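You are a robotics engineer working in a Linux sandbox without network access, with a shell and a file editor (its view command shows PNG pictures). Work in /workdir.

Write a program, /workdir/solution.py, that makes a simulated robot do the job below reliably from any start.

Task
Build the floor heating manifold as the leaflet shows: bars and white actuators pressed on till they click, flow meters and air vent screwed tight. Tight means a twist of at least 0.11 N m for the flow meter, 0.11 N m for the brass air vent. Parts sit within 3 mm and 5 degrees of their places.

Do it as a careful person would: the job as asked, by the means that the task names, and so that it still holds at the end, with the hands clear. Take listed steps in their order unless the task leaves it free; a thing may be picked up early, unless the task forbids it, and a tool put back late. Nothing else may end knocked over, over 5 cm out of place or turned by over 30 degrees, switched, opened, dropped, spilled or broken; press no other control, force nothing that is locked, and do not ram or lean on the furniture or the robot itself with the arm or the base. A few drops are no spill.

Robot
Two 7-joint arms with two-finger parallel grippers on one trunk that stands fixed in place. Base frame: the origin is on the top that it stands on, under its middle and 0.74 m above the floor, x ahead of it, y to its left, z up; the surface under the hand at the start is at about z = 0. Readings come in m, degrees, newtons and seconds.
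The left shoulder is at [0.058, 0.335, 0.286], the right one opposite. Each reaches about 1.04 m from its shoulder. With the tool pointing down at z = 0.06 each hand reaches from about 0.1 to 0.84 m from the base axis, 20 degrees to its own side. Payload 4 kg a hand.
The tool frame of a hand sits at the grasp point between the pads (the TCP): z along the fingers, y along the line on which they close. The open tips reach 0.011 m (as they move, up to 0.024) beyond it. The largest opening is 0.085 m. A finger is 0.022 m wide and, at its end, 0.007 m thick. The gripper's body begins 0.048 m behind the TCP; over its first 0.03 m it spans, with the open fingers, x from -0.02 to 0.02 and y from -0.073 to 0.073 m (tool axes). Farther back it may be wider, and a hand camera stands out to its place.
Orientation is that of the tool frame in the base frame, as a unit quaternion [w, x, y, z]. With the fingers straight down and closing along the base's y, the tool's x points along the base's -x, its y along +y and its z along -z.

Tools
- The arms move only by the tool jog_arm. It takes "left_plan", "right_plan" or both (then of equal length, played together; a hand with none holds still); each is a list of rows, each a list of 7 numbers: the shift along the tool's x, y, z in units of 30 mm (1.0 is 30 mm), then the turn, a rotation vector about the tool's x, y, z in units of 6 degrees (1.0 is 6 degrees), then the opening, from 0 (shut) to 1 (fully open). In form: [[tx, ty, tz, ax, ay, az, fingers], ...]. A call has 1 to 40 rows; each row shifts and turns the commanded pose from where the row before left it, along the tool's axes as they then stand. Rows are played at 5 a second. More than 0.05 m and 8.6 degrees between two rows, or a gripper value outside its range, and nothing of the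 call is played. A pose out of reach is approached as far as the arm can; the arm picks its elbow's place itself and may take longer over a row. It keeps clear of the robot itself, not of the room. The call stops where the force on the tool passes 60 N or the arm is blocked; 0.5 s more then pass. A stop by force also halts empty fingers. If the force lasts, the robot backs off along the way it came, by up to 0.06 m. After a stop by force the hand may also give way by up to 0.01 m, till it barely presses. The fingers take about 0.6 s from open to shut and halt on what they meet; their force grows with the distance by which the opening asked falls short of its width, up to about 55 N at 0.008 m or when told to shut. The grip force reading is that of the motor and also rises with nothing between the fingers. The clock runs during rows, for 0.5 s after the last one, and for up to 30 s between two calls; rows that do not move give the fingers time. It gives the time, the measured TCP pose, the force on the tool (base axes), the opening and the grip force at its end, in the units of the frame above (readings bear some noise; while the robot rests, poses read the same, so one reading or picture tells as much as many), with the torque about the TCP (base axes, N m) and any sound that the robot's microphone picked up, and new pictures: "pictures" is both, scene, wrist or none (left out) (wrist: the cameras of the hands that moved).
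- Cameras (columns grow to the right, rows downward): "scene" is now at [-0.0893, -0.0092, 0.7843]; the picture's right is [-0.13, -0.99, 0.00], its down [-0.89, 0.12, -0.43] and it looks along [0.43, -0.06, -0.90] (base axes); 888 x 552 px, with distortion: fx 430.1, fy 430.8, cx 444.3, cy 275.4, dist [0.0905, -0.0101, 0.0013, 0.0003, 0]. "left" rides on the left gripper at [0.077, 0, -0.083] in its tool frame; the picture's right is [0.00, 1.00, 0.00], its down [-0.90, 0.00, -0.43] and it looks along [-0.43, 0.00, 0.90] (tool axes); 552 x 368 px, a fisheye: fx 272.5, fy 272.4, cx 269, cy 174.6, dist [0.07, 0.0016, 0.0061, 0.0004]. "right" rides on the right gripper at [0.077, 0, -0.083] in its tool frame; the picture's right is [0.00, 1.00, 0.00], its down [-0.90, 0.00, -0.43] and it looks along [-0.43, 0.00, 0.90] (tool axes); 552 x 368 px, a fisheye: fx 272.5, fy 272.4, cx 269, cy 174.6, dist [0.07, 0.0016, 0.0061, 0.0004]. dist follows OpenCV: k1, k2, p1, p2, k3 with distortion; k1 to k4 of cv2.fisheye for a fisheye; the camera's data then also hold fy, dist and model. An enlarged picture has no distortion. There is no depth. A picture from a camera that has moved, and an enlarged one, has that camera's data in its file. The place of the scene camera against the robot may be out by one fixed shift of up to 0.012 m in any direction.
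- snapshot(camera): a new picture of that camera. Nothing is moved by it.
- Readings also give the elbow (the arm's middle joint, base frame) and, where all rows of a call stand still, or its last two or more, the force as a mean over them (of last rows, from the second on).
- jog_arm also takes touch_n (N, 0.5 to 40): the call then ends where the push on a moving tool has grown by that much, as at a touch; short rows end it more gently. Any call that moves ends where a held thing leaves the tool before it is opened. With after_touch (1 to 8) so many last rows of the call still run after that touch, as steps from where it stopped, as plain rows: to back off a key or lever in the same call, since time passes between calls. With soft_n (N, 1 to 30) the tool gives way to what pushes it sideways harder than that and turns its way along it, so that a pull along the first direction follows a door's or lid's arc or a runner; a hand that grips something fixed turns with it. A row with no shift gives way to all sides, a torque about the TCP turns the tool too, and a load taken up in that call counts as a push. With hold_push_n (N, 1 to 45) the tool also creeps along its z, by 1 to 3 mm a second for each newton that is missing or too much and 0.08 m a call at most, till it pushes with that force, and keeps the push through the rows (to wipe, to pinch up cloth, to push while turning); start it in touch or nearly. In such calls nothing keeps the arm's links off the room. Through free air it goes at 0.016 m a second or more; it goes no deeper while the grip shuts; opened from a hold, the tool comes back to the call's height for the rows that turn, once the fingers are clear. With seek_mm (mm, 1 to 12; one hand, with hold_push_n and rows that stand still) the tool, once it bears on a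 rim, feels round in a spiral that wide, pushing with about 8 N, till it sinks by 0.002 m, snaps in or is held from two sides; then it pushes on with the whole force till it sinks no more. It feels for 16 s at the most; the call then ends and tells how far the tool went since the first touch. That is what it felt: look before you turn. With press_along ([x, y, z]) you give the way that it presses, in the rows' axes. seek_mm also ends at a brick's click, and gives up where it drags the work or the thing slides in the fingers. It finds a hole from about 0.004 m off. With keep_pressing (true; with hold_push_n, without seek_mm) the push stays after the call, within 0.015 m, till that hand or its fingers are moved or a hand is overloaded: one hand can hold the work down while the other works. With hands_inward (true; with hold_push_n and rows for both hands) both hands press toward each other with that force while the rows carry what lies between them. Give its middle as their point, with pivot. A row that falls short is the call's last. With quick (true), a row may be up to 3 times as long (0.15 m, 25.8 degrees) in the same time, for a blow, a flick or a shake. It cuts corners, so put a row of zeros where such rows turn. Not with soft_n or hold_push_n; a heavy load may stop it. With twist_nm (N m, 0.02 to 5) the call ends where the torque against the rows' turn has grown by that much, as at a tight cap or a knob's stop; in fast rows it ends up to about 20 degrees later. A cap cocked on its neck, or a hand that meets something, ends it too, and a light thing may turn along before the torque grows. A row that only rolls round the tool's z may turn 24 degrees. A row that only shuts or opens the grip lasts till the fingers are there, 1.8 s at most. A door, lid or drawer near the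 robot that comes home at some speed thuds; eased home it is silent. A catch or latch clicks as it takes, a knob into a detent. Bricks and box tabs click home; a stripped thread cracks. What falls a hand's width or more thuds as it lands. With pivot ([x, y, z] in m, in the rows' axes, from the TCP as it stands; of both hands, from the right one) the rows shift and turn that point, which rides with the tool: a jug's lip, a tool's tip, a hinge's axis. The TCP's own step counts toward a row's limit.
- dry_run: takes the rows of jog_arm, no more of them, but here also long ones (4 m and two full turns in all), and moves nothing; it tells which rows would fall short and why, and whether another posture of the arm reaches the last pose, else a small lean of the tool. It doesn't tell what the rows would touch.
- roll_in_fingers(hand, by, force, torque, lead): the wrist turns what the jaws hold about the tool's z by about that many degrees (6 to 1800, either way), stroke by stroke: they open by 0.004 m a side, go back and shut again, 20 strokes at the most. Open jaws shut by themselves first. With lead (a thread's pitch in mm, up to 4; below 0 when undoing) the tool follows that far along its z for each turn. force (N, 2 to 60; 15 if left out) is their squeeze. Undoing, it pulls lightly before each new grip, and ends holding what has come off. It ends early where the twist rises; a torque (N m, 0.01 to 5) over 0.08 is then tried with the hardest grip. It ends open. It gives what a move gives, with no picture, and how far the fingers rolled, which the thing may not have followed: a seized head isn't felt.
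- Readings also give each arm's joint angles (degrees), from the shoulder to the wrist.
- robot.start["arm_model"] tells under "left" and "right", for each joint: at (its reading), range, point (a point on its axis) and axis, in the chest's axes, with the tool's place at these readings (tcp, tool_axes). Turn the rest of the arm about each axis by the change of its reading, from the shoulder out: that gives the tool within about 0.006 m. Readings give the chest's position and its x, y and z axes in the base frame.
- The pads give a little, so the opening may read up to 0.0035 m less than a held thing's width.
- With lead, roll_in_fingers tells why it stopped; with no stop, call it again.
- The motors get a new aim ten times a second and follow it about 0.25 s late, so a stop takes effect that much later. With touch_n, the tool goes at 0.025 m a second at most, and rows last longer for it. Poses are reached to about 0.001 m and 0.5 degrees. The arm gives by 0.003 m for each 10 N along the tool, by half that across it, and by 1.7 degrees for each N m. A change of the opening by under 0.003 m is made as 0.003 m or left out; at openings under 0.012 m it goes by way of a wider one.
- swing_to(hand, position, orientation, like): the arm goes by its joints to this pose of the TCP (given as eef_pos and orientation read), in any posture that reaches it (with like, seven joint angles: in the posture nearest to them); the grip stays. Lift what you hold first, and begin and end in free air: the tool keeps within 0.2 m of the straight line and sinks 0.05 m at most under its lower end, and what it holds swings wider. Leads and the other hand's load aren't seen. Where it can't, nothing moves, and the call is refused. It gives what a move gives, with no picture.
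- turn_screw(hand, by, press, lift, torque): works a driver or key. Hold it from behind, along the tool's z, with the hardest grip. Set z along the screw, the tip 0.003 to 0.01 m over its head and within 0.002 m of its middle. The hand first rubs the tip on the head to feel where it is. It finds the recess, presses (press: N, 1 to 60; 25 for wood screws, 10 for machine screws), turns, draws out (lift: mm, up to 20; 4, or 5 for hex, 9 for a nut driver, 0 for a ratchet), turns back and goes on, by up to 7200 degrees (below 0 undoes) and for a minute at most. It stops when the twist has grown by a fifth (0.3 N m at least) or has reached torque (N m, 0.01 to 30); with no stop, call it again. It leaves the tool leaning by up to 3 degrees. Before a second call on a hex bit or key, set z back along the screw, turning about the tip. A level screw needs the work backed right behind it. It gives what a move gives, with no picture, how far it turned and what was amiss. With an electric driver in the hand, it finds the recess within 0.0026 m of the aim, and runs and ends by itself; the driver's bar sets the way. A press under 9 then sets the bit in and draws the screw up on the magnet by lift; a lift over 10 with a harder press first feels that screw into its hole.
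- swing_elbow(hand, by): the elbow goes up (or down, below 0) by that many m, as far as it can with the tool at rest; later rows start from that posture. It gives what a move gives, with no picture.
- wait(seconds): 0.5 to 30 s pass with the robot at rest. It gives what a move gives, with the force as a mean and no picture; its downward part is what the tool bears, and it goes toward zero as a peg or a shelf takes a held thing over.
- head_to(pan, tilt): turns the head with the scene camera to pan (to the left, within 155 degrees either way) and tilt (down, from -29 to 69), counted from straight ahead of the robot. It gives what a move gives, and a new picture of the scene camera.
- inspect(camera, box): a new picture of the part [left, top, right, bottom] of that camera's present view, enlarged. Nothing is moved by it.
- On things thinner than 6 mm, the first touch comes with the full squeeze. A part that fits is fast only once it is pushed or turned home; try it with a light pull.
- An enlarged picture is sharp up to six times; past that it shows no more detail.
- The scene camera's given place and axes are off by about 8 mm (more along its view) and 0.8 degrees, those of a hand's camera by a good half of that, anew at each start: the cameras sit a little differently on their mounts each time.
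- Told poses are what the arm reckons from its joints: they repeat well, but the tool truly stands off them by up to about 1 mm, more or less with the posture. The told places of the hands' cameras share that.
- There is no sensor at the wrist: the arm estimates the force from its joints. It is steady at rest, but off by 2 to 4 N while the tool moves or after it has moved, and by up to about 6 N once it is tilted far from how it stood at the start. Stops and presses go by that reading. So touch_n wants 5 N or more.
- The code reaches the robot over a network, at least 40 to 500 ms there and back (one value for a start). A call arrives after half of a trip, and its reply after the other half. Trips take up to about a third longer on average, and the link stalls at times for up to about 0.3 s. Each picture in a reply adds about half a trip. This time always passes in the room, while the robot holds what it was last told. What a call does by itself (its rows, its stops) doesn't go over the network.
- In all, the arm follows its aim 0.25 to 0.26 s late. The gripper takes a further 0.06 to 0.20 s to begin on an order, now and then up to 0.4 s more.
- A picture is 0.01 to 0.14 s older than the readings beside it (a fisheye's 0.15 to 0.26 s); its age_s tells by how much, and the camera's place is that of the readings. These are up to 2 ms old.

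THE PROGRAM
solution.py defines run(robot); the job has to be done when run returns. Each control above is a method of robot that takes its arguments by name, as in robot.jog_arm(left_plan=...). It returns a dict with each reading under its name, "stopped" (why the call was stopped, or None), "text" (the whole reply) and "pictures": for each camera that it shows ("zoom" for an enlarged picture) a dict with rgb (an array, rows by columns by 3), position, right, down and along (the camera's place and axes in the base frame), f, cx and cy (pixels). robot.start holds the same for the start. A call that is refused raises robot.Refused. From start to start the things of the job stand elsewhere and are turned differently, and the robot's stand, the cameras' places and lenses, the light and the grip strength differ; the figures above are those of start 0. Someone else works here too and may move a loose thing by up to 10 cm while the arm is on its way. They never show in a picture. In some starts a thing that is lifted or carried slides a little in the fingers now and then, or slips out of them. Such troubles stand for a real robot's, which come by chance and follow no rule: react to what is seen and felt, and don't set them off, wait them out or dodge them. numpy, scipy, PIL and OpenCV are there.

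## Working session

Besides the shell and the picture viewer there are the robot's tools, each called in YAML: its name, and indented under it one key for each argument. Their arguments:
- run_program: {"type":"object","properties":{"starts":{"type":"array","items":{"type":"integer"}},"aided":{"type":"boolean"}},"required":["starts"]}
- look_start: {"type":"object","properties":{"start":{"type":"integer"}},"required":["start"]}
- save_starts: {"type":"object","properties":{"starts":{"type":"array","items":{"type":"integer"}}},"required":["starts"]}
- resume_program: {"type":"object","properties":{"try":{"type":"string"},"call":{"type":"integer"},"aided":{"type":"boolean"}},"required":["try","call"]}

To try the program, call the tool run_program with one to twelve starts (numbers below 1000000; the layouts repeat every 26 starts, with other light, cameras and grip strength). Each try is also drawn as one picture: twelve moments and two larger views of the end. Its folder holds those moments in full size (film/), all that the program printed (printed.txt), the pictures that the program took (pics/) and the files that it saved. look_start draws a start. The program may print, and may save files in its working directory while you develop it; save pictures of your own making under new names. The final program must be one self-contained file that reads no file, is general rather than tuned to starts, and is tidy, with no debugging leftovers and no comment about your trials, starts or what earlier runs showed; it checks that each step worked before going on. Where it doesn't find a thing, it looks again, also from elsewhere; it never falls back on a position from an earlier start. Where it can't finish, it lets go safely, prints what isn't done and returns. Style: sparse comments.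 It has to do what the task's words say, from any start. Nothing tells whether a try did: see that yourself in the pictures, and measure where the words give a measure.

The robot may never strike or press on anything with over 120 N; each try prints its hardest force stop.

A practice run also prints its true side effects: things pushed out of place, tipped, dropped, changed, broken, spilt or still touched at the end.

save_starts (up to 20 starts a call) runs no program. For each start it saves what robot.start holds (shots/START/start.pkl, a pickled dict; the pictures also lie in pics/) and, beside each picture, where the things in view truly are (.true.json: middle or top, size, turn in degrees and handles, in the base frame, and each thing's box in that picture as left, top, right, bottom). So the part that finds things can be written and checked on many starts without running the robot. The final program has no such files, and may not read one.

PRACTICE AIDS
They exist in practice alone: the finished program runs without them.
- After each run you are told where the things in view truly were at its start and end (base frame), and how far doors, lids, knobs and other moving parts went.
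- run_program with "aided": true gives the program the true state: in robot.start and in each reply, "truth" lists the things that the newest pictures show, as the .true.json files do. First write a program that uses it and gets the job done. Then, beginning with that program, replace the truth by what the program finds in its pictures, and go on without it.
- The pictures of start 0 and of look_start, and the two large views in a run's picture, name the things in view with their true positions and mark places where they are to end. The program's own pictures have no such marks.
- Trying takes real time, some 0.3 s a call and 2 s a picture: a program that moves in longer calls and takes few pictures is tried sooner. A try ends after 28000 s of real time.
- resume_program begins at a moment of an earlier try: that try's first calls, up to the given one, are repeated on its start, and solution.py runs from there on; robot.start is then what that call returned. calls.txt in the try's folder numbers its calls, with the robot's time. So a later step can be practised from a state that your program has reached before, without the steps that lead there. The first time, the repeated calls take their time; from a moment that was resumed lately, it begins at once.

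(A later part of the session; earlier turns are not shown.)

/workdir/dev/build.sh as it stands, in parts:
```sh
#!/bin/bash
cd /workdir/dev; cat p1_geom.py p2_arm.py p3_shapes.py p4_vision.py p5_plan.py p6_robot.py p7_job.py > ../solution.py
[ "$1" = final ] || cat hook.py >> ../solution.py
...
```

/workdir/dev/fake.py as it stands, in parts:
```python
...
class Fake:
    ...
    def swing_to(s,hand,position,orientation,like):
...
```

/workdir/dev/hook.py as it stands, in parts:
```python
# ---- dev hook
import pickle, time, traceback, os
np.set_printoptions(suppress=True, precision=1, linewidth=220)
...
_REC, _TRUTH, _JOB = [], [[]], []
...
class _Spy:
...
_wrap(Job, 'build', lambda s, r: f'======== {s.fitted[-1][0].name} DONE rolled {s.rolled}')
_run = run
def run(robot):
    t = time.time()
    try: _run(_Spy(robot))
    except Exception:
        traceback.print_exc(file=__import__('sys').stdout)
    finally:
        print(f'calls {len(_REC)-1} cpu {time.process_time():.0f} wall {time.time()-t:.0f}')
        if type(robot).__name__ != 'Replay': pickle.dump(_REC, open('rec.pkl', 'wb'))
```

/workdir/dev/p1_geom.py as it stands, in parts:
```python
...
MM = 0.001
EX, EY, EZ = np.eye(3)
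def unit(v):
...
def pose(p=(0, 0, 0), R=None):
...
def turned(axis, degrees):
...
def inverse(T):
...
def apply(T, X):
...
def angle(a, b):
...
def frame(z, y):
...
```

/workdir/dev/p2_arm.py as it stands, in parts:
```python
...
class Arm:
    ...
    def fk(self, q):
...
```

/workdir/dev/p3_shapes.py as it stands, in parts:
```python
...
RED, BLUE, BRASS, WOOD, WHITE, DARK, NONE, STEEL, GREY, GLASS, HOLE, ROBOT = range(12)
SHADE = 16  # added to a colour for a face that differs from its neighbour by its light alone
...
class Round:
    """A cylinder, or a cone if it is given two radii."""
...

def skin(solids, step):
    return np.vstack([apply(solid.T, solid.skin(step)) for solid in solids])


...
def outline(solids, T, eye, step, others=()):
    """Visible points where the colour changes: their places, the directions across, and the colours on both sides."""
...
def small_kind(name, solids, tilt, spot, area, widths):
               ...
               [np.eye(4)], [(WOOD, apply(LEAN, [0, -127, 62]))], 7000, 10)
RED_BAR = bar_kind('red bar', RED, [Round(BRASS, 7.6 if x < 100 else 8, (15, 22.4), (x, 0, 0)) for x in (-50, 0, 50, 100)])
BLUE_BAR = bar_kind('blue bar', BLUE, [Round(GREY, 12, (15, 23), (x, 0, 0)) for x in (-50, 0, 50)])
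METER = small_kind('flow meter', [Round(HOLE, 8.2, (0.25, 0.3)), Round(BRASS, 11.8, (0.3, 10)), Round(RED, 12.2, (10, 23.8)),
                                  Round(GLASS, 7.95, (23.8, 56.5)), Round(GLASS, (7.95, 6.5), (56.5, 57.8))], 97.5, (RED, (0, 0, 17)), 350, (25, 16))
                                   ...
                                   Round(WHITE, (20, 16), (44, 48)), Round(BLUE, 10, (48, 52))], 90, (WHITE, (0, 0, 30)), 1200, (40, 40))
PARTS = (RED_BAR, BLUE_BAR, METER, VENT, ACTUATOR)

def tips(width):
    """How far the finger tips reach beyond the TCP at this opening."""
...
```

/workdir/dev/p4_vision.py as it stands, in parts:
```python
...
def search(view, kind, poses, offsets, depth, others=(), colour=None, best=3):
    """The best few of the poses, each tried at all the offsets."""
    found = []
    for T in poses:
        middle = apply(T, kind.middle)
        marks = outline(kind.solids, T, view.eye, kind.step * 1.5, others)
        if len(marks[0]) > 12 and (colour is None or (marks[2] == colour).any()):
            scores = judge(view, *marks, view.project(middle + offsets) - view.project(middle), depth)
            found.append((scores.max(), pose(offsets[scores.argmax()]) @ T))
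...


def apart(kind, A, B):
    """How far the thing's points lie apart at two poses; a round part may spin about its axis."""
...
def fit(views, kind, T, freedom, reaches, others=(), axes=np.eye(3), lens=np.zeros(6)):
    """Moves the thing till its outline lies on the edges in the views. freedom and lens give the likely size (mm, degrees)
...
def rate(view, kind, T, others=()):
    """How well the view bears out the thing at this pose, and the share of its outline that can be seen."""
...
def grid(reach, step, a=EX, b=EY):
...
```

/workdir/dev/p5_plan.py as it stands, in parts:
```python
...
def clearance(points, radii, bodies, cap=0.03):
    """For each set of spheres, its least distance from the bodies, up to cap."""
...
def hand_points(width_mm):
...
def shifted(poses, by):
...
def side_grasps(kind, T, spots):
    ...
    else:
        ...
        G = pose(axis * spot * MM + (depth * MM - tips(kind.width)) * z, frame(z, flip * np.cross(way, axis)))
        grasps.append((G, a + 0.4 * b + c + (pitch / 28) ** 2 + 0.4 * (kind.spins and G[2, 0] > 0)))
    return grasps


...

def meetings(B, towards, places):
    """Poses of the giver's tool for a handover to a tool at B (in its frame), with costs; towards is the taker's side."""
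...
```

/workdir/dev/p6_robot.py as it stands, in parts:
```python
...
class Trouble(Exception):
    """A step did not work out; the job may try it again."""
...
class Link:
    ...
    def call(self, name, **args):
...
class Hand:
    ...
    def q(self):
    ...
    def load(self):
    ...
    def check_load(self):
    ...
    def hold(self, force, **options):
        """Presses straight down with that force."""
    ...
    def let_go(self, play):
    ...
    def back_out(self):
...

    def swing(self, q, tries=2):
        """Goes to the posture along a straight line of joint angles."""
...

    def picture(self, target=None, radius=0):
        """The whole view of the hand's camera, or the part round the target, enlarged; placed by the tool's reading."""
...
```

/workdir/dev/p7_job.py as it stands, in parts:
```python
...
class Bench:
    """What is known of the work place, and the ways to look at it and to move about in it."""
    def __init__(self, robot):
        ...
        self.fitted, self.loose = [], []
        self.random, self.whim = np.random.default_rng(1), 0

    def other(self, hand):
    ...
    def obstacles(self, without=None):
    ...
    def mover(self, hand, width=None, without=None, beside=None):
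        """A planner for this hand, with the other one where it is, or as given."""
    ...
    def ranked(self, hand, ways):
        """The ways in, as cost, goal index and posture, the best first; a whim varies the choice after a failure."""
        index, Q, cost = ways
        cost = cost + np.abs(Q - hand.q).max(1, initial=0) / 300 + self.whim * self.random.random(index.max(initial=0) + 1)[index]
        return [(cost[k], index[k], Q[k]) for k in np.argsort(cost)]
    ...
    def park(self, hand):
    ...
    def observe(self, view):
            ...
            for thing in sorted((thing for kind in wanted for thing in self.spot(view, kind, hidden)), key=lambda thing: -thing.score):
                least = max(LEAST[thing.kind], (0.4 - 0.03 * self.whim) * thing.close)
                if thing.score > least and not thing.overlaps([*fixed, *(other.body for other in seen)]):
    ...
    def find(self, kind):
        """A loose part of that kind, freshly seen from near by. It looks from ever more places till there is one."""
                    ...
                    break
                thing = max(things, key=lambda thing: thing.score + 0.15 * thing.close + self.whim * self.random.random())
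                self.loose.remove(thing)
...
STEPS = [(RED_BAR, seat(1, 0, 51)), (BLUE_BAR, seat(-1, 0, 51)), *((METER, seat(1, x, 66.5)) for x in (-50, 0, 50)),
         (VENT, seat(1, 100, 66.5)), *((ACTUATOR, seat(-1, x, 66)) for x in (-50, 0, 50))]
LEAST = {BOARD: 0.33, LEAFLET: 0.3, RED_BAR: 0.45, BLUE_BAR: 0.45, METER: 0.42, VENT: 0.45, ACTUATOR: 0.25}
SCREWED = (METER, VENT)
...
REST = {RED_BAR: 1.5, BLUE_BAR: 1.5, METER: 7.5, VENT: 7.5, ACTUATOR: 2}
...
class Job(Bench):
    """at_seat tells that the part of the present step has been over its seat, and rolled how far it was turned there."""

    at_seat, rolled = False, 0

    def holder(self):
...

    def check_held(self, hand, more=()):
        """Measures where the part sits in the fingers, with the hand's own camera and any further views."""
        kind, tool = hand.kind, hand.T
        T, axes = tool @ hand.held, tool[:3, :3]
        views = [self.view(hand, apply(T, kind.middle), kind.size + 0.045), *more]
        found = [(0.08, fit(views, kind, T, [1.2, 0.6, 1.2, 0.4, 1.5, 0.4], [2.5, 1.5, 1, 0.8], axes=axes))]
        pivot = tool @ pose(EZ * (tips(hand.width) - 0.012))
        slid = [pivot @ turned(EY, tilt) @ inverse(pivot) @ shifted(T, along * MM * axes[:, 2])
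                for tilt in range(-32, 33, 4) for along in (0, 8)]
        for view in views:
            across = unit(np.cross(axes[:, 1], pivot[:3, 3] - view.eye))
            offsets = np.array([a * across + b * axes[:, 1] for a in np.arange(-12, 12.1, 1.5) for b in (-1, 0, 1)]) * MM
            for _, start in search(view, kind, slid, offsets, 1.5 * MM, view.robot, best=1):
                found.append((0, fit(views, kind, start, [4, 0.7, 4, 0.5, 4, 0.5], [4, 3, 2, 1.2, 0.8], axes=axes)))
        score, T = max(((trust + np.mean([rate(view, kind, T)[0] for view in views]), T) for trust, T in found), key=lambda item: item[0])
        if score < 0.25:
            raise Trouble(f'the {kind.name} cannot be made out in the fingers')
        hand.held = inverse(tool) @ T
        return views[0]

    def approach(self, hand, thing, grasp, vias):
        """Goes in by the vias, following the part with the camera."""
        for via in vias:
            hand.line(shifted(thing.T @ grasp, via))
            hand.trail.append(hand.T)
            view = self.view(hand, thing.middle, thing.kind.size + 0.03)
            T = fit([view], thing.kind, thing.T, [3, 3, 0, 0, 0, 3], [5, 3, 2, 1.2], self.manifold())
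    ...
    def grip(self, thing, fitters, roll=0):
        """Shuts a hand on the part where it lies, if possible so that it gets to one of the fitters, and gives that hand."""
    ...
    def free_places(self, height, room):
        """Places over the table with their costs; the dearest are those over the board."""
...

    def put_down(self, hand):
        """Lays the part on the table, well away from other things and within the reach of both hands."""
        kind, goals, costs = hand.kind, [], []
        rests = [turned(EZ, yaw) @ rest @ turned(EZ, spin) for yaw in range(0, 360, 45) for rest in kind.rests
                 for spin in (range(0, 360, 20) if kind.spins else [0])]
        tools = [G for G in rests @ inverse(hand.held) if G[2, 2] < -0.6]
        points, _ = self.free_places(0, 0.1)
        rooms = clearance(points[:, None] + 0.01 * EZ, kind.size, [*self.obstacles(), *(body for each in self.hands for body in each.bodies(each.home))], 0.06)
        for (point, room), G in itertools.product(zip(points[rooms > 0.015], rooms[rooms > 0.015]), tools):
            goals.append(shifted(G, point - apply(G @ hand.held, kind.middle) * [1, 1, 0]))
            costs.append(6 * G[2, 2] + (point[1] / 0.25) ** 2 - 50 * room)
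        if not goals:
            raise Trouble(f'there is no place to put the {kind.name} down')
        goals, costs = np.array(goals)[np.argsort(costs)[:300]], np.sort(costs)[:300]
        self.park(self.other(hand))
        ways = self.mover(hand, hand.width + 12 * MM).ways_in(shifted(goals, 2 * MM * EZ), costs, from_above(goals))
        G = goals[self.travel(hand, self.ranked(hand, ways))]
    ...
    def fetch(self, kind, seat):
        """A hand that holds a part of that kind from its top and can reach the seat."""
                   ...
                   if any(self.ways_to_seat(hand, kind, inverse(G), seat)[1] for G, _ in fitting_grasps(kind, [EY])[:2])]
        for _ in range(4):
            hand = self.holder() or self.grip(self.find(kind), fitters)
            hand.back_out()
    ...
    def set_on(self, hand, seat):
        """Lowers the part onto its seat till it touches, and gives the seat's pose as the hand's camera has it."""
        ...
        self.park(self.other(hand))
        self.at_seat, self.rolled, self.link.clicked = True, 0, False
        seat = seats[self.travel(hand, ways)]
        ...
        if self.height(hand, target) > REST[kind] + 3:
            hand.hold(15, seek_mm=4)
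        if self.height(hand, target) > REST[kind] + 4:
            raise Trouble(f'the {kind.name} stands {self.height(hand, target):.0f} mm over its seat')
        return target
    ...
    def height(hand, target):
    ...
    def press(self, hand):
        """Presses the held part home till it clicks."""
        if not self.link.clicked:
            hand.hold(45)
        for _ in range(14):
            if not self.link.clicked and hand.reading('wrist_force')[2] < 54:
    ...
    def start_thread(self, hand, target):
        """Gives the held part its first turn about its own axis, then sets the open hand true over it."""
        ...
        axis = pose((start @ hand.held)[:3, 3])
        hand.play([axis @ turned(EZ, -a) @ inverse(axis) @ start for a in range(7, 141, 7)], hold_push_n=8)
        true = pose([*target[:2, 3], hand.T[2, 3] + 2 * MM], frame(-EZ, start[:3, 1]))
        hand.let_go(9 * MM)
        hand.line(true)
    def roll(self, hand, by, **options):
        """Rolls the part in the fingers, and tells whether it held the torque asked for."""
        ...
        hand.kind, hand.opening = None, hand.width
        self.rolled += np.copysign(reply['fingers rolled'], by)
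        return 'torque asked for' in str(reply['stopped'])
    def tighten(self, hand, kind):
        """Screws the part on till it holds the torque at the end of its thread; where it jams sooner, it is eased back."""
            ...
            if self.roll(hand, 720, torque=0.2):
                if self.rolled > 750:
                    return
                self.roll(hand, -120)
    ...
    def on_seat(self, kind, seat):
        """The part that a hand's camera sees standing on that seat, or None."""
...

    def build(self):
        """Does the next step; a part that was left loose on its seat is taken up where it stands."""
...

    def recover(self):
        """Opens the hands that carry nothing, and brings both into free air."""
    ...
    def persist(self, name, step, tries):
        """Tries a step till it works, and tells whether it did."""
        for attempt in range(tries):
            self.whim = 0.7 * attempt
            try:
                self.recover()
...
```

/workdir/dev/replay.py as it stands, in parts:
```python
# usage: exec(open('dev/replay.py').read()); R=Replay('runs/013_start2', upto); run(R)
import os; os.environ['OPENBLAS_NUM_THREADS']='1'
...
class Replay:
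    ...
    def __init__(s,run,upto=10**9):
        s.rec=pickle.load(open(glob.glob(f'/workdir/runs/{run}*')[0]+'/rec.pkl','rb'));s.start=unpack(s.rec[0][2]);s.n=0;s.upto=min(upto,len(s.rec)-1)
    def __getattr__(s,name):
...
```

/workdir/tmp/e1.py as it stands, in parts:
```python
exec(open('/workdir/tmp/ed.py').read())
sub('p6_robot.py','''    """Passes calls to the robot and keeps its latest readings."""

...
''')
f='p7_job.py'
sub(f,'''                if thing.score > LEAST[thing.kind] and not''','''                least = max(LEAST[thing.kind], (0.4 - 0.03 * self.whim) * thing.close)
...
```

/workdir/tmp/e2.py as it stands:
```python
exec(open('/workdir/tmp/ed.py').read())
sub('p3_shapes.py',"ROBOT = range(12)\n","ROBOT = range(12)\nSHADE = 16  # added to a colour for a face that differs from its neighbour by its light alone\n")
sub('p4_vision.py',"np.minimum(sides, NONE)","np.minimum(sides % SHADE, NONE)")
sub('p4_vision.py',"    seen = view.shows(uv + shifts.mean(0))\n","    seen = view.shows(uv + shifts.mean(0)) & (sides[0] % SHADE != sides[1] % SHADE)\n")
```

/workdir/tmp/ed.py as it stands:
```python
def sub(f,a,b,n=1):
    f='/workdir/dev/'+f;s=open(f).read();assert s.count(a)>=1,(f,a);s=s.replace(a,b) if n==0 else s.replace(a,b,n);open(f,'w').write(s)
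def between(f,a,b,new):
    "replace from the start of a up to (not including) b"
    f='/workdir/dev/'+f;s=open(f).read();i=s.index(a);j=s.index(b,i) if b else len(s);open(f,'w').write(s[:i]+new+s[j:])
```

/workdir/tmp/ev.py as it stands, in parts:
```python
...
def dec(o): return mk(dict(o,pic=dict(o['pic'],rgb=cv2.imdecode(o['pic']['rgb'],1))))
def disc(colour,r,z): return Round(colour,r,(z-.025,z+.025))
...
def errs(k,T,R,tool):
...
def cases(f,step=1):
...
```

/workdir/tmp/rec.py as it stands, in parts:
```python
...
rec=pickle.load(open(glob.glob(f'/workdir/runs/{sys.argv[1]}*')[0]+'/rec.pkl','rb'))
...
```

View /workdir/tmp/m.png

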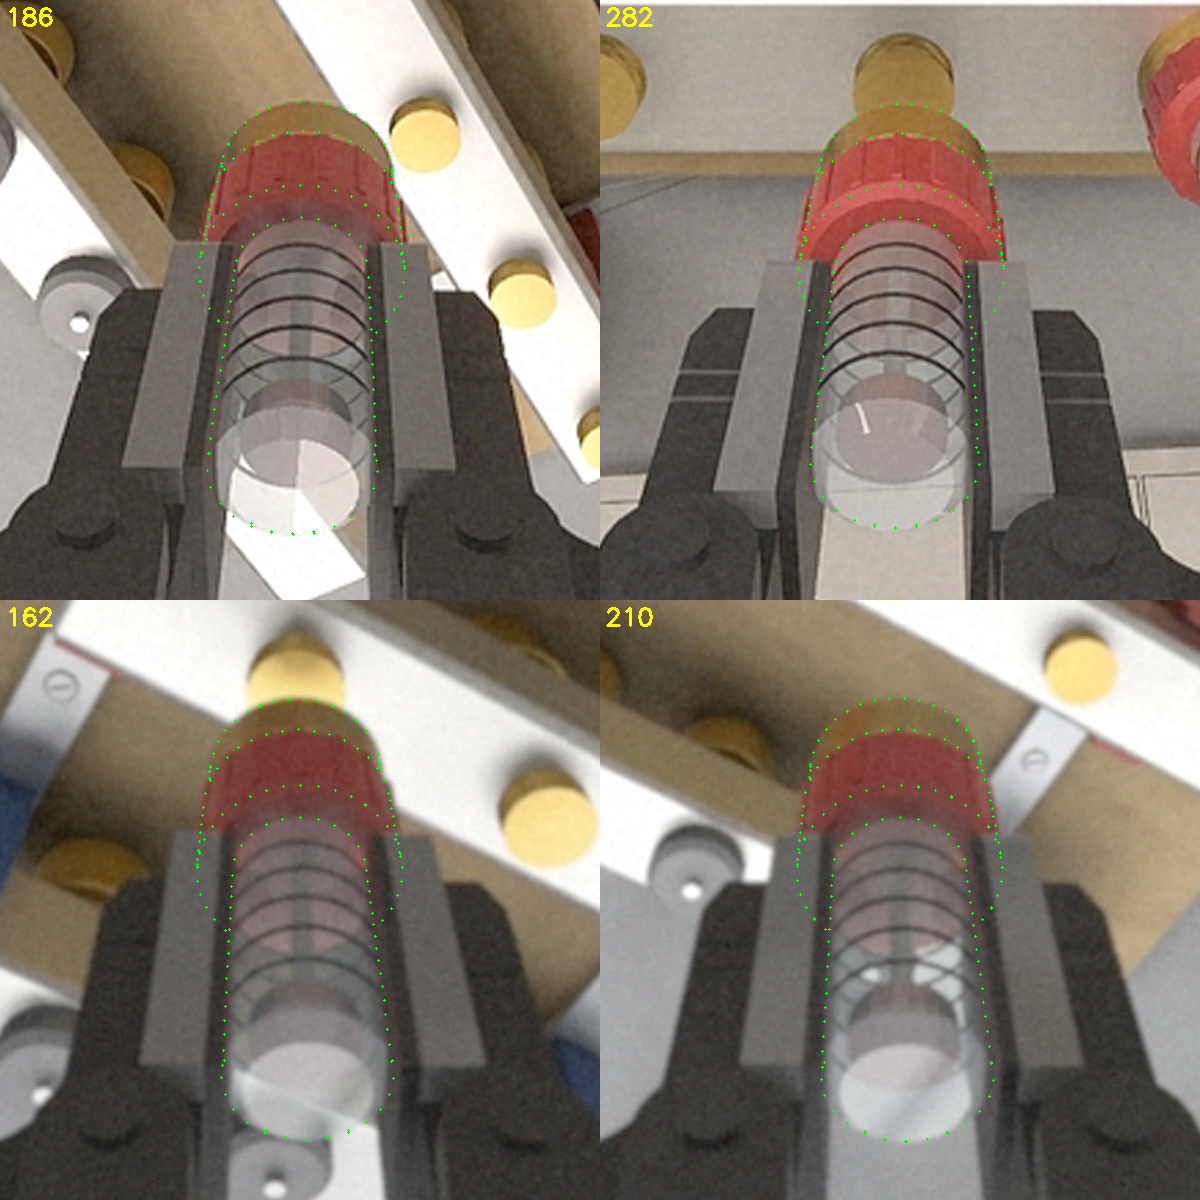

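```bash
cd /workdir; cat > tmp/e3.py <<'E'
exec(open('/workdir/tmp/ed.py').read())
between('p3_shapes.py',"METER = small_kind(","PARTS = (",'''METER = small_kind('flow meter', [disc(HOLE, 8.2, 0.35), Round(BRASS, 11.85, (0.4, 10)), Round(RED, 12.25, (10, 23.7)),
                                  Round(GLASS, 7.95, (23.7, 56.5)), Round(GLASS, (7.95, 6.5), (56.5, 57.9))],
                   97.5, (RED, (0, 0, 17)), 350, (25, 16))
VENT = small_kind('air vent', [disc(BRASS, 8.2, 0.3), disc(BRASS + SHADE, 11.35, 0.37), Round(BRASS, 11.35, (0.4, 10.1)),
                               Round(BRASS + SHADE, (11.35, 14.4), (10.1, 14)), Round(BRASS, 14.4, (14, 40.9)),
                               Round(BRASS + SHADE, 15.25, (40.9, 45.8)), disc(BRASS, 15.25, 45.82), Round(DARK, 4.85, (45.8, 54.7))],
                  88, (BRASS, (0, 0, 25)), 1100, (28.8, 30.8))
ACTUATOR = small_kind('actuator', [disc(DARK, 12.3, 0.3), disc(DARK + SHADE, 18, 0.37), Round(DARK, 18, (0.4, 12.6)),
                                   Round(GREY, (18, 20), (12.6, 14.6)), Round(WHITE, 20, (14.6, 44.1)),
                                   Round(WHITE + SHADE, (20, 16.1), (44.1, 48.1)), Round(BLUE, 10, (48.1, 52)), disc(BLUE + SHADE, 10, 52.02)],
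                      90, (WHITE, (0, 0, 30)), 1200, (40, 40))
''')
sub('p3_shapes.py',"def skin(solids, step):",'''def disc(colour, radius, z):
    return Round(colour, radius, (z - 0.025, z + 0.025))


def skin(solids, step):''')
sub('p4_vision.py',"(marks[2] == colour).any()","(marks[2] % SHADE == colour).any()")
E
python3 tmp/e3.py; cat > tmp/ev2.py <<'E'
__name__='x';exec(open('/workdir/tmp/ev.py').read())
rng=np.random.default_rng(0);OUT=[]
for c,k,tool,w,g in cases(sys.argv[1],2):
    v=dec(c['o']);axes=tool[:3,:3];pivot=tool@pose(EZ*(tips(w)-.012));down=unit(-EZ+axes[:,1]*axes[2,1])
    for lev,(mm,deg) in enumerate(((0,0),(4,5),(8,12))):
        T=shifted(pivot@turned(EY,deg*rng.choice([-1,1])*(1 if k.spins else .7))@inverse(pivot)@c['T'],-down*mm*MM)
        H=[fit([v],k,T,[1.2,.6,1.2,.4,1.5,.4],[2.5,1.5,1,.8],axes=axes),fit([v],k,T,[4,.7,4,.5,4,.5],[5,4,3,2,1.2,.8],axes=axes)]
        slid=[pivot@turned(EY,t)@inverse(pivot)@shifted(T,a*MM*down) for t in range(-16,17,4) for a in (0,6)]
        across=unit(np.cross(axes[:,1],pivot[:3,3]-v.eye));offs=np.array([a*across+b*axes[:,1] for a in np.arange(-7.5,7.6,1.5) for b in(-1,0,1)])*MM
        r=search(v,k,slid,offs,1.5*MM,v.robot,best=1)
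        H.append(fit([v],k,r[0][1],[4,.7,4,.5,4,.5],[3,2,1.2,.8],axes=axes) if r else H[0])
        OUT.append(dict(g=g,lev=lev,run=c['run'],n=c['n'],prior=errs(k,T,c['T'],tool),e=[errs(k,F,c['T'],tool) for F in H],s=[rate(v,k,F)[0] for F in H],move=[apart(k,F,T)/MM for F in H],
                   pts=[len(outline(k.solids,F,v.eye,k.step*.6,v.robot)[0]) for F in H]))
pickle.dump(OUT,open(f'tmp/O{sys.argv[1]}.pkl','wb'))
E
cat > tmp/rep2.py <<'E'
import pickle,numpy as np
np.set_printoptions(suppress=True,precision=1,linewidth=200)
O=sum((pickle.load(open(f'/workdir/tmp/O{f}.pkl','rb')) for f in 'AB'),[])
def pick(o,b): return o['e'][int(np.argmax(np.array(o['s'])-b))]
for g in sorted({o['g'] for o in O}):
    for lev in range(3):
        L=[o for o in O if o['g']==g and o['lev']==lev];line='%-11s %d n%3d'%(g,lev,len(L))
        for b in ([0,9,9],[0,.04,9],[0,.04,.08],[0,.08,.15]):
            E=np.array([pick(o,b) for o in L]);m=np.max(E[:,:2],1) if 'top' not in g or 'bar' in g else E[:,0]
            line+=' | %.1f %4.1f  %.1f %4.1f'%(np.sqrt((m**2).mean()),m.max(),np.sqrt((E[:,3]**2).mean()),E[:,3].max())
        print(line,' s %.2f %.2f'%(np.min([max(o['s']) for o in L]),np.mean([o['s'][0] for o in L])))
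E
export OPENBLAS_NUM_THREADS=1; python3 tmp/ev2.py A & python3 tmp/ev2.py B; wait; python3 tmp/rep2.py
```

```text
 vent side  0 n 17 | 0.9  1.4  0.9  1.4 | 0.9  1.4  0.9  1.4 | 0.9  1.4  0.9  1.4 | 0.9  1.4  0.9  1.4  s 0.71 0.77
 vent side  1 n 17 | 5.1  7.2  5.9  8.5 | 5.4  8.6  5.4  9.2 | 4.4  8.2  4.8  9.2 | 5.2  8.6  5.8  9.2  s 0.71 0.61
 vent side  2 n 17 | 11.8 16.1  12.7 15.1 | 13.0 21.7  14.5 25.2 | 1.3  2.4  1.3  3.1 | 5.0 12.0  6.1 14.1  s 0.71 0.43
 vent top   0 n  8 | 1.1  1.6  1.4  2.3 | 1.1  1.6  1.4  2.3 | 1.1  1.6  1.4  2.3 | 1.1  1.6  1.4  2.3  s 0.58 0.71
 vent top   1 n  8 | 2.6  3.6  4.3  4.7 | 1.2  1.8  1.7  2.3 | 1.2  1.8  1.7  2.3 | 1.2  1.8  1.7  2.3  s 0.58 0.44
 vent top   2 n  8 | 8.1  9.6  11.6 13.1 | 6.8  9.4  10.8 12.5 | 1.1  1.8  1.2  2.4 | 1.1  1.8  1.2  2.4  s 0.56 0.37
d bar side  0 n 13 | 2.1  4.4  1.2  2.9 | 2.2  3.9  1.2  2.3 | 2.2  3.9  1.2  2.3 | 2.1  4.4  1.2  2.9  s 0.65 0.78
d bar side  1 n 13 | 5.9  8.8  2.4  4.0 | 3.4  8.7  1.3  2.6 | 3.4  8.7  1.3  2.6 | 4.2  8.7  1.6  2.8  s 0.64 0.71
d bar side  2 n 13 | 17.4 23.2  7.6  9.4 | 9.7 20.4  4.2  8.5 | 4.3 10.0  2.1  5.6 | 7.5 20.4  3.0  6.9  s 0.64 0.55
d bar top   0 n  9 | 2.5  5.1  1.1  1.9 | 3.6  7.9  1.6  3.7 | 3.6  7.9  1.6  3.7 | 2.5  5.1  1.1  1.9  s 0.86 0.90
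d bar top   1 n  9 | 8.6 11.0  3.2  4.4 | 7.2 11.0  2.4  3.7 | 7.5 11.0  2.8  4.4 | 8.5 11.0  3.2  4.4  s 0.86 0.86
d bar top   2 n  9 | 18.4 24.5  8.0  9.1 | 16.0 23.2  6.6  9.1 | 15.0 23.2  5.6  9.1 | 16.0 23.2  6.4  9.1  s 0.86 0.74
e bar side  0 n 11 | 3.1  6.2  1.7  3.8 | 3.0  6.2  1.8  3.8 | 3.0  6.2  1.8  3.8 | 3.0  6.2  1.8  3.8  s 0.66 0.78
e bar side  1 n 11 | 5.9 11.2  2.1  4.0 | 4.5  8.7  1.9  2.9 | 5.1  9.2  2.1  4.0 | 5.7  9.2  2.2  4.0  s 0.72 0.72
e bar side  2 n 11 | 20.0 23.4  7.9  8.9 | 12.2 22.7  5.2  8.1 | 6.5 11.6  3.0  5.3 | 6.5 11.6  3.0  5.3  s 0.67 0.42
e bar top   0 n  8 | 2.3  3.1  1.1  1.8 | 2.8  5.1  1.7  3.6 | 6.3 16.4  2.5  5.6 | 2.3  3.1  1.1  1.8  s 0.79 0.87
e bar top   1 n  8 | 7.5 11.2  3.0  4.5 | 7.2 12.9  3.1  5.7 | 4.3  6.0  1.4  2.0 | 5.2  9.0  2.1  3.4  s 0.73 0.77
e bar top   2 n  8 | 19.7 23.8  8.1  9.8 | 14.7 23.3  6.3 11.2 | 4.4  6.3  2.2  3.8 | 6.2 12.5  3.4  7.3  s 0.72 0.62
meter end   0 n 11 | 1.3  1.9  1.1  2.5 | 1.3  1.9  1.1  2.5 | 3.5  7.1  4.1  8.1 | 3.5  7.1  4.1  8.1  s 0.76 0.76
meter end   1 n 11 | 6.2  8.4  5.2  6.2 | 4.0  9.2  4.9 12.0 | 9.1 20.9  10.3 23.8 | 9.1 20.9  10.3 23.8  s 0.77 0.30
meter end   2 n 11 | 12.4 16.8  12.4 14.3 | 12.3 16.9  14.4 18.4 | 8.9 17.9  10.5 20.8 | 8.9 17.9  10.5 20.8  s 0.64 0.18
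meter side  0 n 34 | 1.0  2.2  0.6  1.8 | 1.0  2.2  0.6  1.8 | 1.0  2.2  0.6  1.8 | 1.0  2.2  0.6  1.8  s 0.75 0.87
meter side  1 n 34 | 4.3  8.2  4.0  6.9 | 3.4  7.7  2.8  7.8 | 2.6  6.9  1.9  4.5 | 2.9  7.5  2.2  6.7  s 0.74 0.51
meter side  2 n 34 | 11.3 16.3  12.3 14.4 | 8.5 16.6  9.7 17.6 | 2.8  7.7  2.2  5.3 | 2.8  7.7  2.2  5.3  s 0.74 0.27
meter top   0 n 27 | 1.1  2.0  0.8  1.7 | 1.2  2.0  0.8  1.7 | 1.2  2.0  0.8  1.7 | 1.1  2.0  0.8  1.7  s 0.68 0.76
meter top   1 n 27 | 3.1  5.2  4.5  7.5 | 2.1  5.0  1.7  3.8 | 1.7  3.1  1.7  5.9 | 1.8  3.2  2.2  6.3  s 0.68 0.52
meter top   2 n 27 | 7.4  9.7  11.4 14.4 | 8.1 14.9  12.0 17.7 | 2.1  6.6  3.5 10.5 | 3.1  6.9  5.3 10.8  s 0.68 0.40
uator end   0 n  6 | 1.4  1.7  0.5  0.7 | 1.4  1.7  0.5  0.7 | 1.4  1.7  0.5  0.7 | 1.4  1.7  0.5  0.7  s 0.69 0.69
uator end   1 n  6 | 5.5  6.1  5.7  7.2 | 4.9  6.5  4.8  7.1 | 7.8 12.2  13.4 22.3 | 7.8 12.2  13.4 22.3  s 0.69 0.53
uator end   2 n  6 | 13.7 16.5  11.4 13.1 | 13.5 16.5  13.0 15.1 | 8.1 15.4  13.0 22.8 | 6.4 12.4  10.1 22.8  s 0.67 0.36
uator side  0 n 33 | 0.9  1.9  0.7  1.4 | 1.0  2.6  1.1  5.3 | 2.4 10.5  2.6 11.2 | 2.0 10.5  2.0 11.2  s 0.34 0.54
uator side  1 n 33 | 5.0  7.9  5.4  9.6 | 3.5  7.7  4.6  8.9 | 3.4  7.6  4.4  9.5 | 3.7  7.7  4.8  9.6  s 0.31 0.45
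uator side  2 n 33 | 11.3 16.8  12.1 16.0 | 13.2 21.5  15.2 23.2 | 7.4 16.5  9.3 19.4 | 8.2 16.5  10.1 19.4  s 0.30 0.28
uator top   0 n 25 | 0.8  1.5  1.2  2.6 | 0.8  1.5  1.2  2.6 | 0.8  1.5  1.2  2.6 | 0.8  1.5  1.2  2.6  s 0.48 0.63
uator top   1 n 25 | 2.8  4.4  3.9  6.8 | 0.9  1.9  1.4  3.7 | 0.9  1.9  1.4  3.7 | 0.9  1.9  1.4  3.7  s 0.48 0.43
uator top   2 n 25 | 7.9  9.4  11.9 13.8 | 7.1 18.1  12.1 24.9 | 3.7 18.1  5.2 24.9 | 4.0 18.1  6.1 24.9  s 0.48 0.22
```

```bash
cd /workdir; cat > tmp/rep3.py <<'E'
import pickle,numpy as np
O=sum((pickle.load(open(f'/workdir/tmp/O{f}.pkl','rb')) for f in 'AB'),[])
rules={'.04 .08':lambda o:np.array(o['s'])-[0,.04,.08],
'move':lambda o:np.array(o['s'])-.012*np.array(o['move'])-[0,.02,.02],
'move2':lambda o:np.array(o['s'])-.02*np.array(o['move'])-[0,.02,.02],
'pts':lambda o:np.array(o['s'])*np.minimum(1,np.array(o['pts'])/o['pts'][0])**.7-.008*np.array(o['move'])-[0,.03,.03]}
print(list(rules))
for g in sorted({o['g'] for o in O}):
    for lev in range(3):
        L=[o for o in O if o['g']==g and o['lev']==lev];line='%-11s %d'%(g,lev)
        for r in rules.values():
            E=np.array([o['e'][int(np.argmax(r(o)))] for o in L]);m=E[:,2] if 'bar' in g else np.max(E[:,:2],1) if 'top' not in g else E[:,0]
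            line+=' | %.1f %4.1f  %.1f %4.1f'%(np.sqrt((m**2).mean()),m.max(),np.sqrt((E[:,3]**2).mean()),E[:,3].max())
        print(line)
E
python3 tmp/rep3.py
```

```text
['.04 .08', 'move', 'move2', 'pts']
 vent side  0 | 0.9  1.4  0.9  1.4 | 0.9  1.4  0.9  1.4 | 0.9  1.4  0.9  1.4 | 0.9  1.4  0.9  1.4
 vent side  1 | 4.4  8.2  4.8  9.2 | 2.3  5.4  2.4  7.0 | 4.0  7.7  4.5  8.5 | 2.3  5.4  2.4  7.0
 vent side  2 | 1.3  2.4  1.3  3.1 | 2.1  7.3  2.5  8.9 | 6.0 13.6  6.5 14.1 | 1.3  2.4  1.3  3.1
 vent top   0 | 1.1  1.6  1.4  2.3 | 1.1  1.6  1.4  2.3 | 1.1  1.6  1.4  2.3 | 1.1  1.6  1.4  2.3
 vent top   1 | 1.2  1.8  1.7  2.3 | 1.1  1.6  1.8  2.3 | 1.0  1.4  1.7  2.3 | 1.1  1.6  1.8  2.3
 vent top   2 | 1.1  1.8  1.2  2.4 | 1.1  1.8  1.2  2.4 | 3.4  9.1  4.6 12.6 | 1.1  1.8  1.2  2.4
d bar side  0 | 0.9  1.8  1.2  2.3 | 0.9  1.6  1.4  3.0 | 0.9  1.8  1.2  2.3 | 0.9  1.8  1.2  2.3
d bar side  1 | 0.9  1.8  1.3  2.6 | 0.9  1.8  1.6  2.8 | 0.8  1.8  2.0  3.7 | 0.9  1.8  1.6  2.8
d bar side  2 | 0.9  1.5  2.1  5.6 | 0.6  1.4  5.4  7.8 | 0.6  1.3  7.1  8.9 | 0.7  1.4  5.1  7.8
d bar top   0 | 0.9  1.7  1.6  3.7 | 1.0  1.7  1.1  1.9 | 1.0  1.7  1.1  1.9 | 1.0  1.7  1.1  1.9
d bar top   1 | 1.1  2.2  2.8  4.4 | 0.6  1.0  2.9  4.4 | 0.6  1.0  2.9  4.4 | 0.8  1.6  3.2  4.4
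d bar top   2 | 1.0  2.1  5.6  9.1 | 0.9  1.9  6.7  9.1 | 0.9  1.9  7.2  9.1 | 0.8  1.5  6.4  9.1
e bar side  0 | 1.2  2.2  1.8  3.8 | 1.2  2.2  1.6  3.8 | 1.2  2.2  1.6  3.8 | 1.2  2.2  1.7  3.8
e bar side  1 | 1.2  2.2  2.1  4.0 | 1.2  2.2  2.0  2.9 | 1.2  2.2  2.0  2.9 | 1.2  2.2  2.0  2.9
e bar side  2 | 1.3  2.4  3.0  5.3 | 1.5  2.4  5.0  8.8 | 1.4  2.4  5.9  8.8 | 1.4  2.4  3.8  8.1
e bar top   0 | 1.2  2.5  2.5  5.6 | 0.6  1.0  1.1  1.8 | 0.6  1.0  1.1  1.8 | 0.6  1.0  1.1  1.8
e bar top   1 | 1.1  2.2  1.4  2.0 | 0.8  1.8  3.1  4.5 | 0.8  1.8  3.1  4.5 | 0.9  1.8  2.1  3.4
e bar top   2 | 0.7  1.2  2.2  3.8 | 1.3  2.5  6.9  8.3 | 1.5  2.5  8.1  9.8 | 0.7  1.1  6.0  9.3
meter end   0 | 3.5  7.1  4.1  8.1 | 3.5  7.1  4.1  8.1 | 3.5  7.1  4.1  8.1 | 2.8  6.1  3.2  7.7
meter end   1 | 9.1 20.9  10.3 23.8 | 3.6  5.7  4.1  7.1 | 3.6  5.7  4.1  7.1 | 3.6  5.7  4.1  7.1
meter end   2 | 8.9 17.9  10.5 20.8 | 8.9 17.9  10.5 20.8 | 8.9 17.9  10.5 20.8 | 8.9 17.9  10.5 20.8
meter side  0 | 1.0  2.2  0.6  1.8 | 1.1  2.2  0.6  1.8 | 1.1  2.2  0.6  1.8 | 1.0  2.2  0.6  1.8
meter side  1 | 2.6  6.9  1.9  4.5 | 2.0  5.2  1.6  4.0 | 2.0  5.2  1.6  4.0 | 2.3  6.9  1.7  4.5
meter side  2 | 2.8  7.7  2.2  5.3 | 5.4 16.6  4.7 12.5 | 6.5 16.6  6.0 14.2 | 3.9 14.3  4.0 12.5
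meter top   0 | 1.2  2.0  0.8  1.7 | 1.1  2.0  1.1  4.0 | 1.1  2.0  1.1  4.0 | 1.1  2.0  1.1  4.0
meter top   1 | 1.7  3.1  1.7  5.9 | 1.6  3.0  1.8  5.9 | 1.7  3.0  1.9  3.8 | 1.6  3.0  1.7  5.9
meter top   2 | 2.1  6.6  3.5 10.5 | 3.4  7.5  5.5 11.8 | 4.5  7.9  7.2 12.4 | 2.4  6.6  4.0 10.5
uator end   0 | 1.4  1.7  0.5  0.7 | 1.4  1.7  0.5  0.7 | 1.4  1.7  0.5  0.7 | 1.4  1.7  0.5  0.7
uator end   1 | 7.8 12.2  13.4 22.3 | 6.0 12.2  9.7 22.1 | 4.0  5.7  4.2  6.5 | 3.5  5.9  2.9  5.2
uator end   2 | 8.1 15.4  13.0 22.8 | 6.5 12.4  11.1 22.8 | 5.5  9.4  6.0 10.9 | 6.4 12.4  10.1 22.8
uator side  0 | 2.4 10.5  2.6 11.2 | 2.1 10.5  2.2 11.2 | 0.9  1.9  0.7  1.4 | 0.9  1.9  0.7  1.4
uator side  1 | 3.4  7.6  4.4  9.5 | 4.1 13.8  4.9 13.8 | 3.5  7.6  4.5  9.5 | 3.3  7.6  4.2  9.5
uator side  2 | 7.4 16.5  9.3 19.4 | 5.7 15.5  7.3 18.6 | 8.7 14.6  9.9 15.6 | 5.8 15.5  7.4 18.6
uator top   0 | 0.8  1.5  1.2  2.6 | 0.8  1.5  1.2  2.6 | 0.8  1.5  1.2  2.6 | 0.8  1.5  1.2  2.6
uator top   1 | 0.9  1.9  1.4  3.7 | 0.9  1.9  1.4  3.7 | 0.9  1.9  1.4  3.7 | 0.9  1.9  1.4  3.7
uator top   2 | 3.7 18.1  5.2 24.9 | 3.7 18.1  5.2 24.9 | 3.7 18.1  5.2 24.9 | 3.7 18.1  5.2 24.9
```

```bash
cd /workdir; cat > tmp/e4.py <<'E'
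exec(open('/workdir/tmp/ed.py').read())
f='p7_job.py'
between(f,'    def check_held(','    def approach(','''    def check_held(self, hand, more=()):
        """Measures where the part sits in the fingers, with the hand's own camera and any further views."""
        kind, tool = hand.kind, hand.T
        T, axes = tool @ hand.held, tool[:3, :3]
        views = [self.view(hand, apply(T, kind.middle), kind.size + 0.045), *more]
        pivot, down = tool @ pose(EZ * (tips(hand.width) - 0.012)), unit(axes[2, 1] * axes[:, 1] - EZ)
        slid = [pivot @ turned(EY, tilt) @ inverse(pivot) @ shifted(T, by * MM * down) for tilt in range(-16, 17, 4) for by in (0, 6)]
        starts = [T]
        for view in views:
            offsets = grid(7.5, 1.5, unit(np.cross(axes[:, 1], pivot[:3, 3] - view.eye)), axes[:, 1] / 6)
            starts += [start for _, start in search(view, kind, slid, offsets, 1.5 * MM, view.robot, best=1)]
        kept = fit(views, kind, T, [1.2, 0.6, 1.2, 0.4, 1.5, 0.4], [2.5, 1.5, 1, 0.8], axes=axes)

        def merit(found):
            # Seen from its end, a part has few edges to bear it out.
            edges = [len(outline(kind.solids, each, views[0].eye, kind.step)[0]) for each in (found, T)]
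            score = np.mean([rate(view, kind, found)[0] for view in views]) * min(1, edges[0] / edges[1]) ** 0.7
            return score - 0.25 * apart(kind, found, T) / kind.size + 0.03 * (found is kept)

        T = max([kept, *(fit(views, kind, start, [4, 0.7, 4, 0.5, 4, 0.5], [4, 3, 2, 1.2, 0.8], axes=axes) for start in starts)], key=merit)
        if merit(T) < 0.15:
            raise Trouble(f'the {kind.name} cannot be made out in the fingers')
        hand.held = inverse(tool) @ T
        return views[0]

''')
between(f,'    def put_down(','        self.park(self.other(hand))\n        ways = self.mover(hand, hand.width + 12','''    def put_down(self, hand):
        """Lays the part on the table, well away from other things and within the reach of both hands."""
        kind, goals, costs = hand.kind, [], []
        points, _ = self.free_places(0, 0.1)
        bodies = [*self.obstacles(), *(body for each in self.hands for body in each.bodies(each.home))]
        rooms = clearance(points[:, None] + 0.01 * EZ, kind.size, bodies, 0.06)
        for (G, cost), yaw, point, room in ((*a, *b) for a in itertools.product(layings(kind, hand.held, hand.width), range(0, 360, 45))
                                            for b in zip(points, rooms) if b[1] > 0.01):
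            goals.append(pose(point) @ turned(EZ, yaw) @ G)
            costs.append(cost + (point[1] / 0.25) ** 2 - 50 * room)
        if not goals:
            raise Trouble(f'there is no place to put the {kind.name} down')
        goals, costs = np.array(goals)[np.argsort(costs)[:400]], np.sort(costs)[:400]
''')
sub('p5_plan.py','def meetings(','''def layings(kind, held, width):
    """Tool poses that lay the held part on the table at the origin, as near to a resting pose as they can, with costs."""
    found = []
    for tilt in range(-45, 46, 3):
        G = pose(R=frame(-EZ, EY)) @ turned(EY, tilt)
        up = (G @ held)[2, :3]
        off = min(abs(angle(up, EZ) - angle(rest[2, :3], EZ)) if kind.spins else angle(up, rest[2, :3]) for rest in kind.rests)
        part, fingers = apply(G @ held, kind.skin)[:, 2].min(), apply(G, hand_points(round(width / MM))[0])[:, 2].min() - 3 * MM
        place = -apply(G @ held, kind.middle) * [1, 1, 0] - min(part, fingers) * EZ
        found.append((shifted(G, place), off / 6 + (tilt / 35) ** 2 + max(0, part - fingers) / (3 * MM)))
    return sorted(found, key=lambda item: item[1])[:8:3]


def meetings(''')
sub('p5_plan.py','''        grasps.append((G, a + 0.4 * b + c + (pitch / 28) ** 2 + 0.4 * (kind.spins and G[2, 0] > 0)))''',
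'''        end_on = max(0, abs(G[2, :3] @ [-0.6, 0, 0.8]) - 0.7) / 0.2
        grasps.append((G, a + 0.4 * b + c + (pitch / 28) ** 2 + kind.spins * (0.4 * (G[2, 0] > 0) + end_on ** 2)))''')
sub(f,'''        for _ in range(4):
            hand = self.holder() or self.grip(self.find(kind), fitters)''','''        if self.holder() and self.attempt % 3 == 2:
            self.put_down(self.holder())
        for _ in range(4):
            hand = self.holder() or self.grip(self.find(kind), fitters)''')
sub(f,"self.random, self.whim = np.random.default_rng(1), 0","self.random, self.attempt = np.random.default_rng(1), 0")
sub(f,"self.whim * self.random.random(index.max(initial=0) + 1)[index]","0.7 * self.attempt * self.random.random(index.max(initial=0) + 1)[index]")
sub(f,"a whim varies the choice after a failure","chance varies the choice after a failure")
sub(f,"(0.4 - 0.03 * self.whim)","(0.4 - 0.02 * self.attempt)")
sub(f,"self.whim * self.random.random()","0.2 * self.attempt * self.random.random()")
sub(f,'''        for attempt in range(tries):
            self.whim = 0.7 * attempt
''','''        for self.attempt in range(tries):
''')
sub(f,"seat(1, 100, 66.5)","seat(1, 102, 66.5)")
sub('p3_shapes.py',"for x in (-50, 0, 50, 100)])","for x in (-50, 0, 50, 102)])")
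sub(f,'''            hand.hold(15, seek_mm=4)
        if self.height(hand, target) > REST[kind] + 4:''','''            hand.hold(15, seek_mm=4)
            hand.relax()
        if self.height(hand, target) > REST[kind] + (4 if kind.spins else 11):''')
sub(f,'''        if not self.link.clicked:
            raise Trouble(f'the {hand.kind.name} did not click')
''','''        hand.relax()
        if not self.link.clicked:
            raise Trouble(f'the {hand.kind.name} did not click')
''')
sub(f,'''hold_push_n=8)
''','''hold_push_n=8)
        hand.relax()
''')
sub(f,'''        self.rolled += np''','''        if hand.width < 0.01:
            raise Trouble('the fingers found nothing to turn')
        self.rolled += np''')
between(f,'    def build(','    def recover(','''    def fasten(self, kind, seat):
        """Brings a part onto the seat, or takes up the one that was left loose there, and makes it fast."""
        standing = self.on_seat(kind, seat) if self.at_seat and not self.holder() else None
        if standing:
            hand = self.grip(standing, self.hands, 180 * (kind in SCREWED))
        else:
            hand = self.fetch(kind, seat)
            target = self.set_on(hand, seat)
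            if kind in SCREWED:
                self.start_thread(hand, target)
        hand.trail = [shifted(hand.T, 0.09 * EZ)]
        if kind in SCREWED:
            self.tighten(hand, kind)
        else:
            self.press(hand)
        hand.let_go(11 * MM)
        hand.back_out()

    def is_fast(self, kind):
        return self.at_seat and (self.tight if kind in SCREWED else self.link.clicked)

    def build(self):
        """Does the next step."""
        kind, seat = STEPS[len(self.fitted)]
        if not self.is_fast(kind):
            self.fasten(kind, seat)
        if not self.is_fast(kind):
            raise Trouble(f'the {kind.name} came loose again')
        self.fitted.append((kind, seat))
        self.at_seat = False

''')
sub(f,'''                if self.rolled > 750:
                    return''','''                self.tight = self.rolled > 750
                if self.tight:
                    return''')
sub(f,"self.at_seat, self.rolled, self.link.clicked = True, 0, False","self.at_seat, self.rolled, self.tight, self.link.clicked = True, 0, False, False")
sub(f,'''    """at_seat tells that the part of the present step has been over its seat, and rolled how far it was turned there."""

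    at_seat, rolled = False, 0''','''    """Of the part of the present step: whether it has been at its seat, how far it was rolled there, and whether it came tight."""

    at_seat, rolled, tight = False, 0, False''')
r='p6_robot.py'
between(r,'    def swing(self','    def picture(','''    def swing_to(self, T, q):
        orientation = np.roll(Rotation.from_matrix(T[:3, :3]).as_quat(), 1)
        return self.link.call('swing_to', hand=self.side, position=T[:3, 3].tolist(), orientation=orientation.tolist(), like=q.tolist())

    def relax(self):
        """Makes the measured pose the commanded one, which pressing leaves deeper and aside."""
        self.swing_to(self.T, self.q)

    def swing(self, q, tries=2):
        """Goes to the posture along a straight line of joint angles."""
        for goal in np.linspace(self.q, q, int(np.abs(q - self.q).max() / 70) + 2)[1:]:
            try:
                reply = self.swing_to(self.arm.fk(goal), goal)
            except Trouble:
                if not tries:
                    raise
                self.swing((self.q + goal) / 2, tries - 1)
                self.swing(goal, tries - 1)
                continue
            self.check_load()
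            if reply['stopped']:
                raise Trouble(f'the {self.side} arm was stopped: {reply["stopped"]}')

''')
h='hook.py'
sub(h,'''_run = run
def run(robot):
    t = time.time()
    try: _run(_Spy(robot))
    except Exception:
        traceback.print_exc(file=__import__('sys').stdout)
    finally:
''','''_OUT, _view = [], Bench.view
def _noted(s, hand=None, target=None, radius=0):
    v = _view(s, hand, target, radius); r = _REC[-1][2]
    _OUT.append(dict(n=len(_REC)-1, by=sys._getframe(1).f_code.co_name, side=hand and hand.side, pic=list(r['pictures'].values())[0], T=v.T.copy(), truth=r.get('truth'), board=s.board, leaflet=s.leaflet, fitted=len(s.fitted), pan=s.link.state['head pan, tilt'][0],
       hands={h.side: dict(T=h.T, q=h.q, width=h.width, kind=h.kind and h.kind.name, held=h.held, mount=h.mount, correction=h.correction) for h in s.hands}))
    return v
Bench.view = _noted
_run, _print, _LOG = run, print, []
def run(robot):
    global print
    t = time.time()
    if type(robot).__name__ != 'Replay':
        def print(*a):
            line = ' '.join(map(str, a)); _LOG.append(line)
            if not line.startswith(' '): _print(f'[{len(_REC)-1}]', line)
    try: _run(_Spy(robot))
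    except Exception:
        print(traceback.format_exc())
    finally:
''')
sub(h,'''        if type(robot).__name__ != 'Replay': pickle.dump(_REC, open('rec.pkl', 'wb'))''','''        if type(robot).__name__ != 'Replay':
            open('log.txt', 'w').write('\\n'.join(_LOG)); pickle.dump((_REC, _OUT), open('rec.pkl', 'wb'))''')
sub(h,'import pickle, time, traceback, os','import pickle, time, traceback, os, sys')
sub('replay.py',"s.rec=pickle.load(open(glob.glob(f'/workdir/runs/{run}*')[0]+'/rec.pkl','rb'));","s.rec=pickle.load(open(glob.glob(f'/workdir/runs/{run}*')[0]+'/rec.pkl','rb'));s.rec=s.rec[0] if isinstance(s.rec,tuple) else s.rec;")
E
python3 tmp/e4.py; cat tmp/rec.py; grep -n whim dev/p*.py
```

```text
import sys,pickle,glob,numpy as np
np.set_printoptions(suppress=True,precision=1,linewidth=200)
rec=pickle.load(open(glob.glob(f'/workdir/runs/{sys.argv[1]}*')[0]+'/rec.pkl','rb'))
for i in range(int(sys.argv[2]),int(sys.argv[3])+1):
    n,k,r=rec[i]
    h=k.get('hand') or k.get('camera') or ('left' if 'left_plan' in k else 'right')
    if isinstance(r,str) or h+'_eef_pos' not in r: print(i,n,h,r if isinstance(r,str) else '');continue
    rows=k.get(h+'_plan');d=np.sum(rows,0)[:6]*([30]*3+[6]*3) if rows else ''
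    print(i,n,h,rows and len(rows),d,rows and round(rows[-1][6]*85,1),{a:b for a,b in k.items() if a in('touch_n','hold_push_n','by')},'->',r['time_s'],np.array(r[h+'_eef_pos'])*1000,'F',r[h+'_wrist_force'],r.get(h+'_mean force',''),'w',r[h+'_grip_width'],[l[:150] for l in r['text'].split('\n') if not l.startswith(('left_','right_','chest','head','time')) and 'joints allow' not in l])
```

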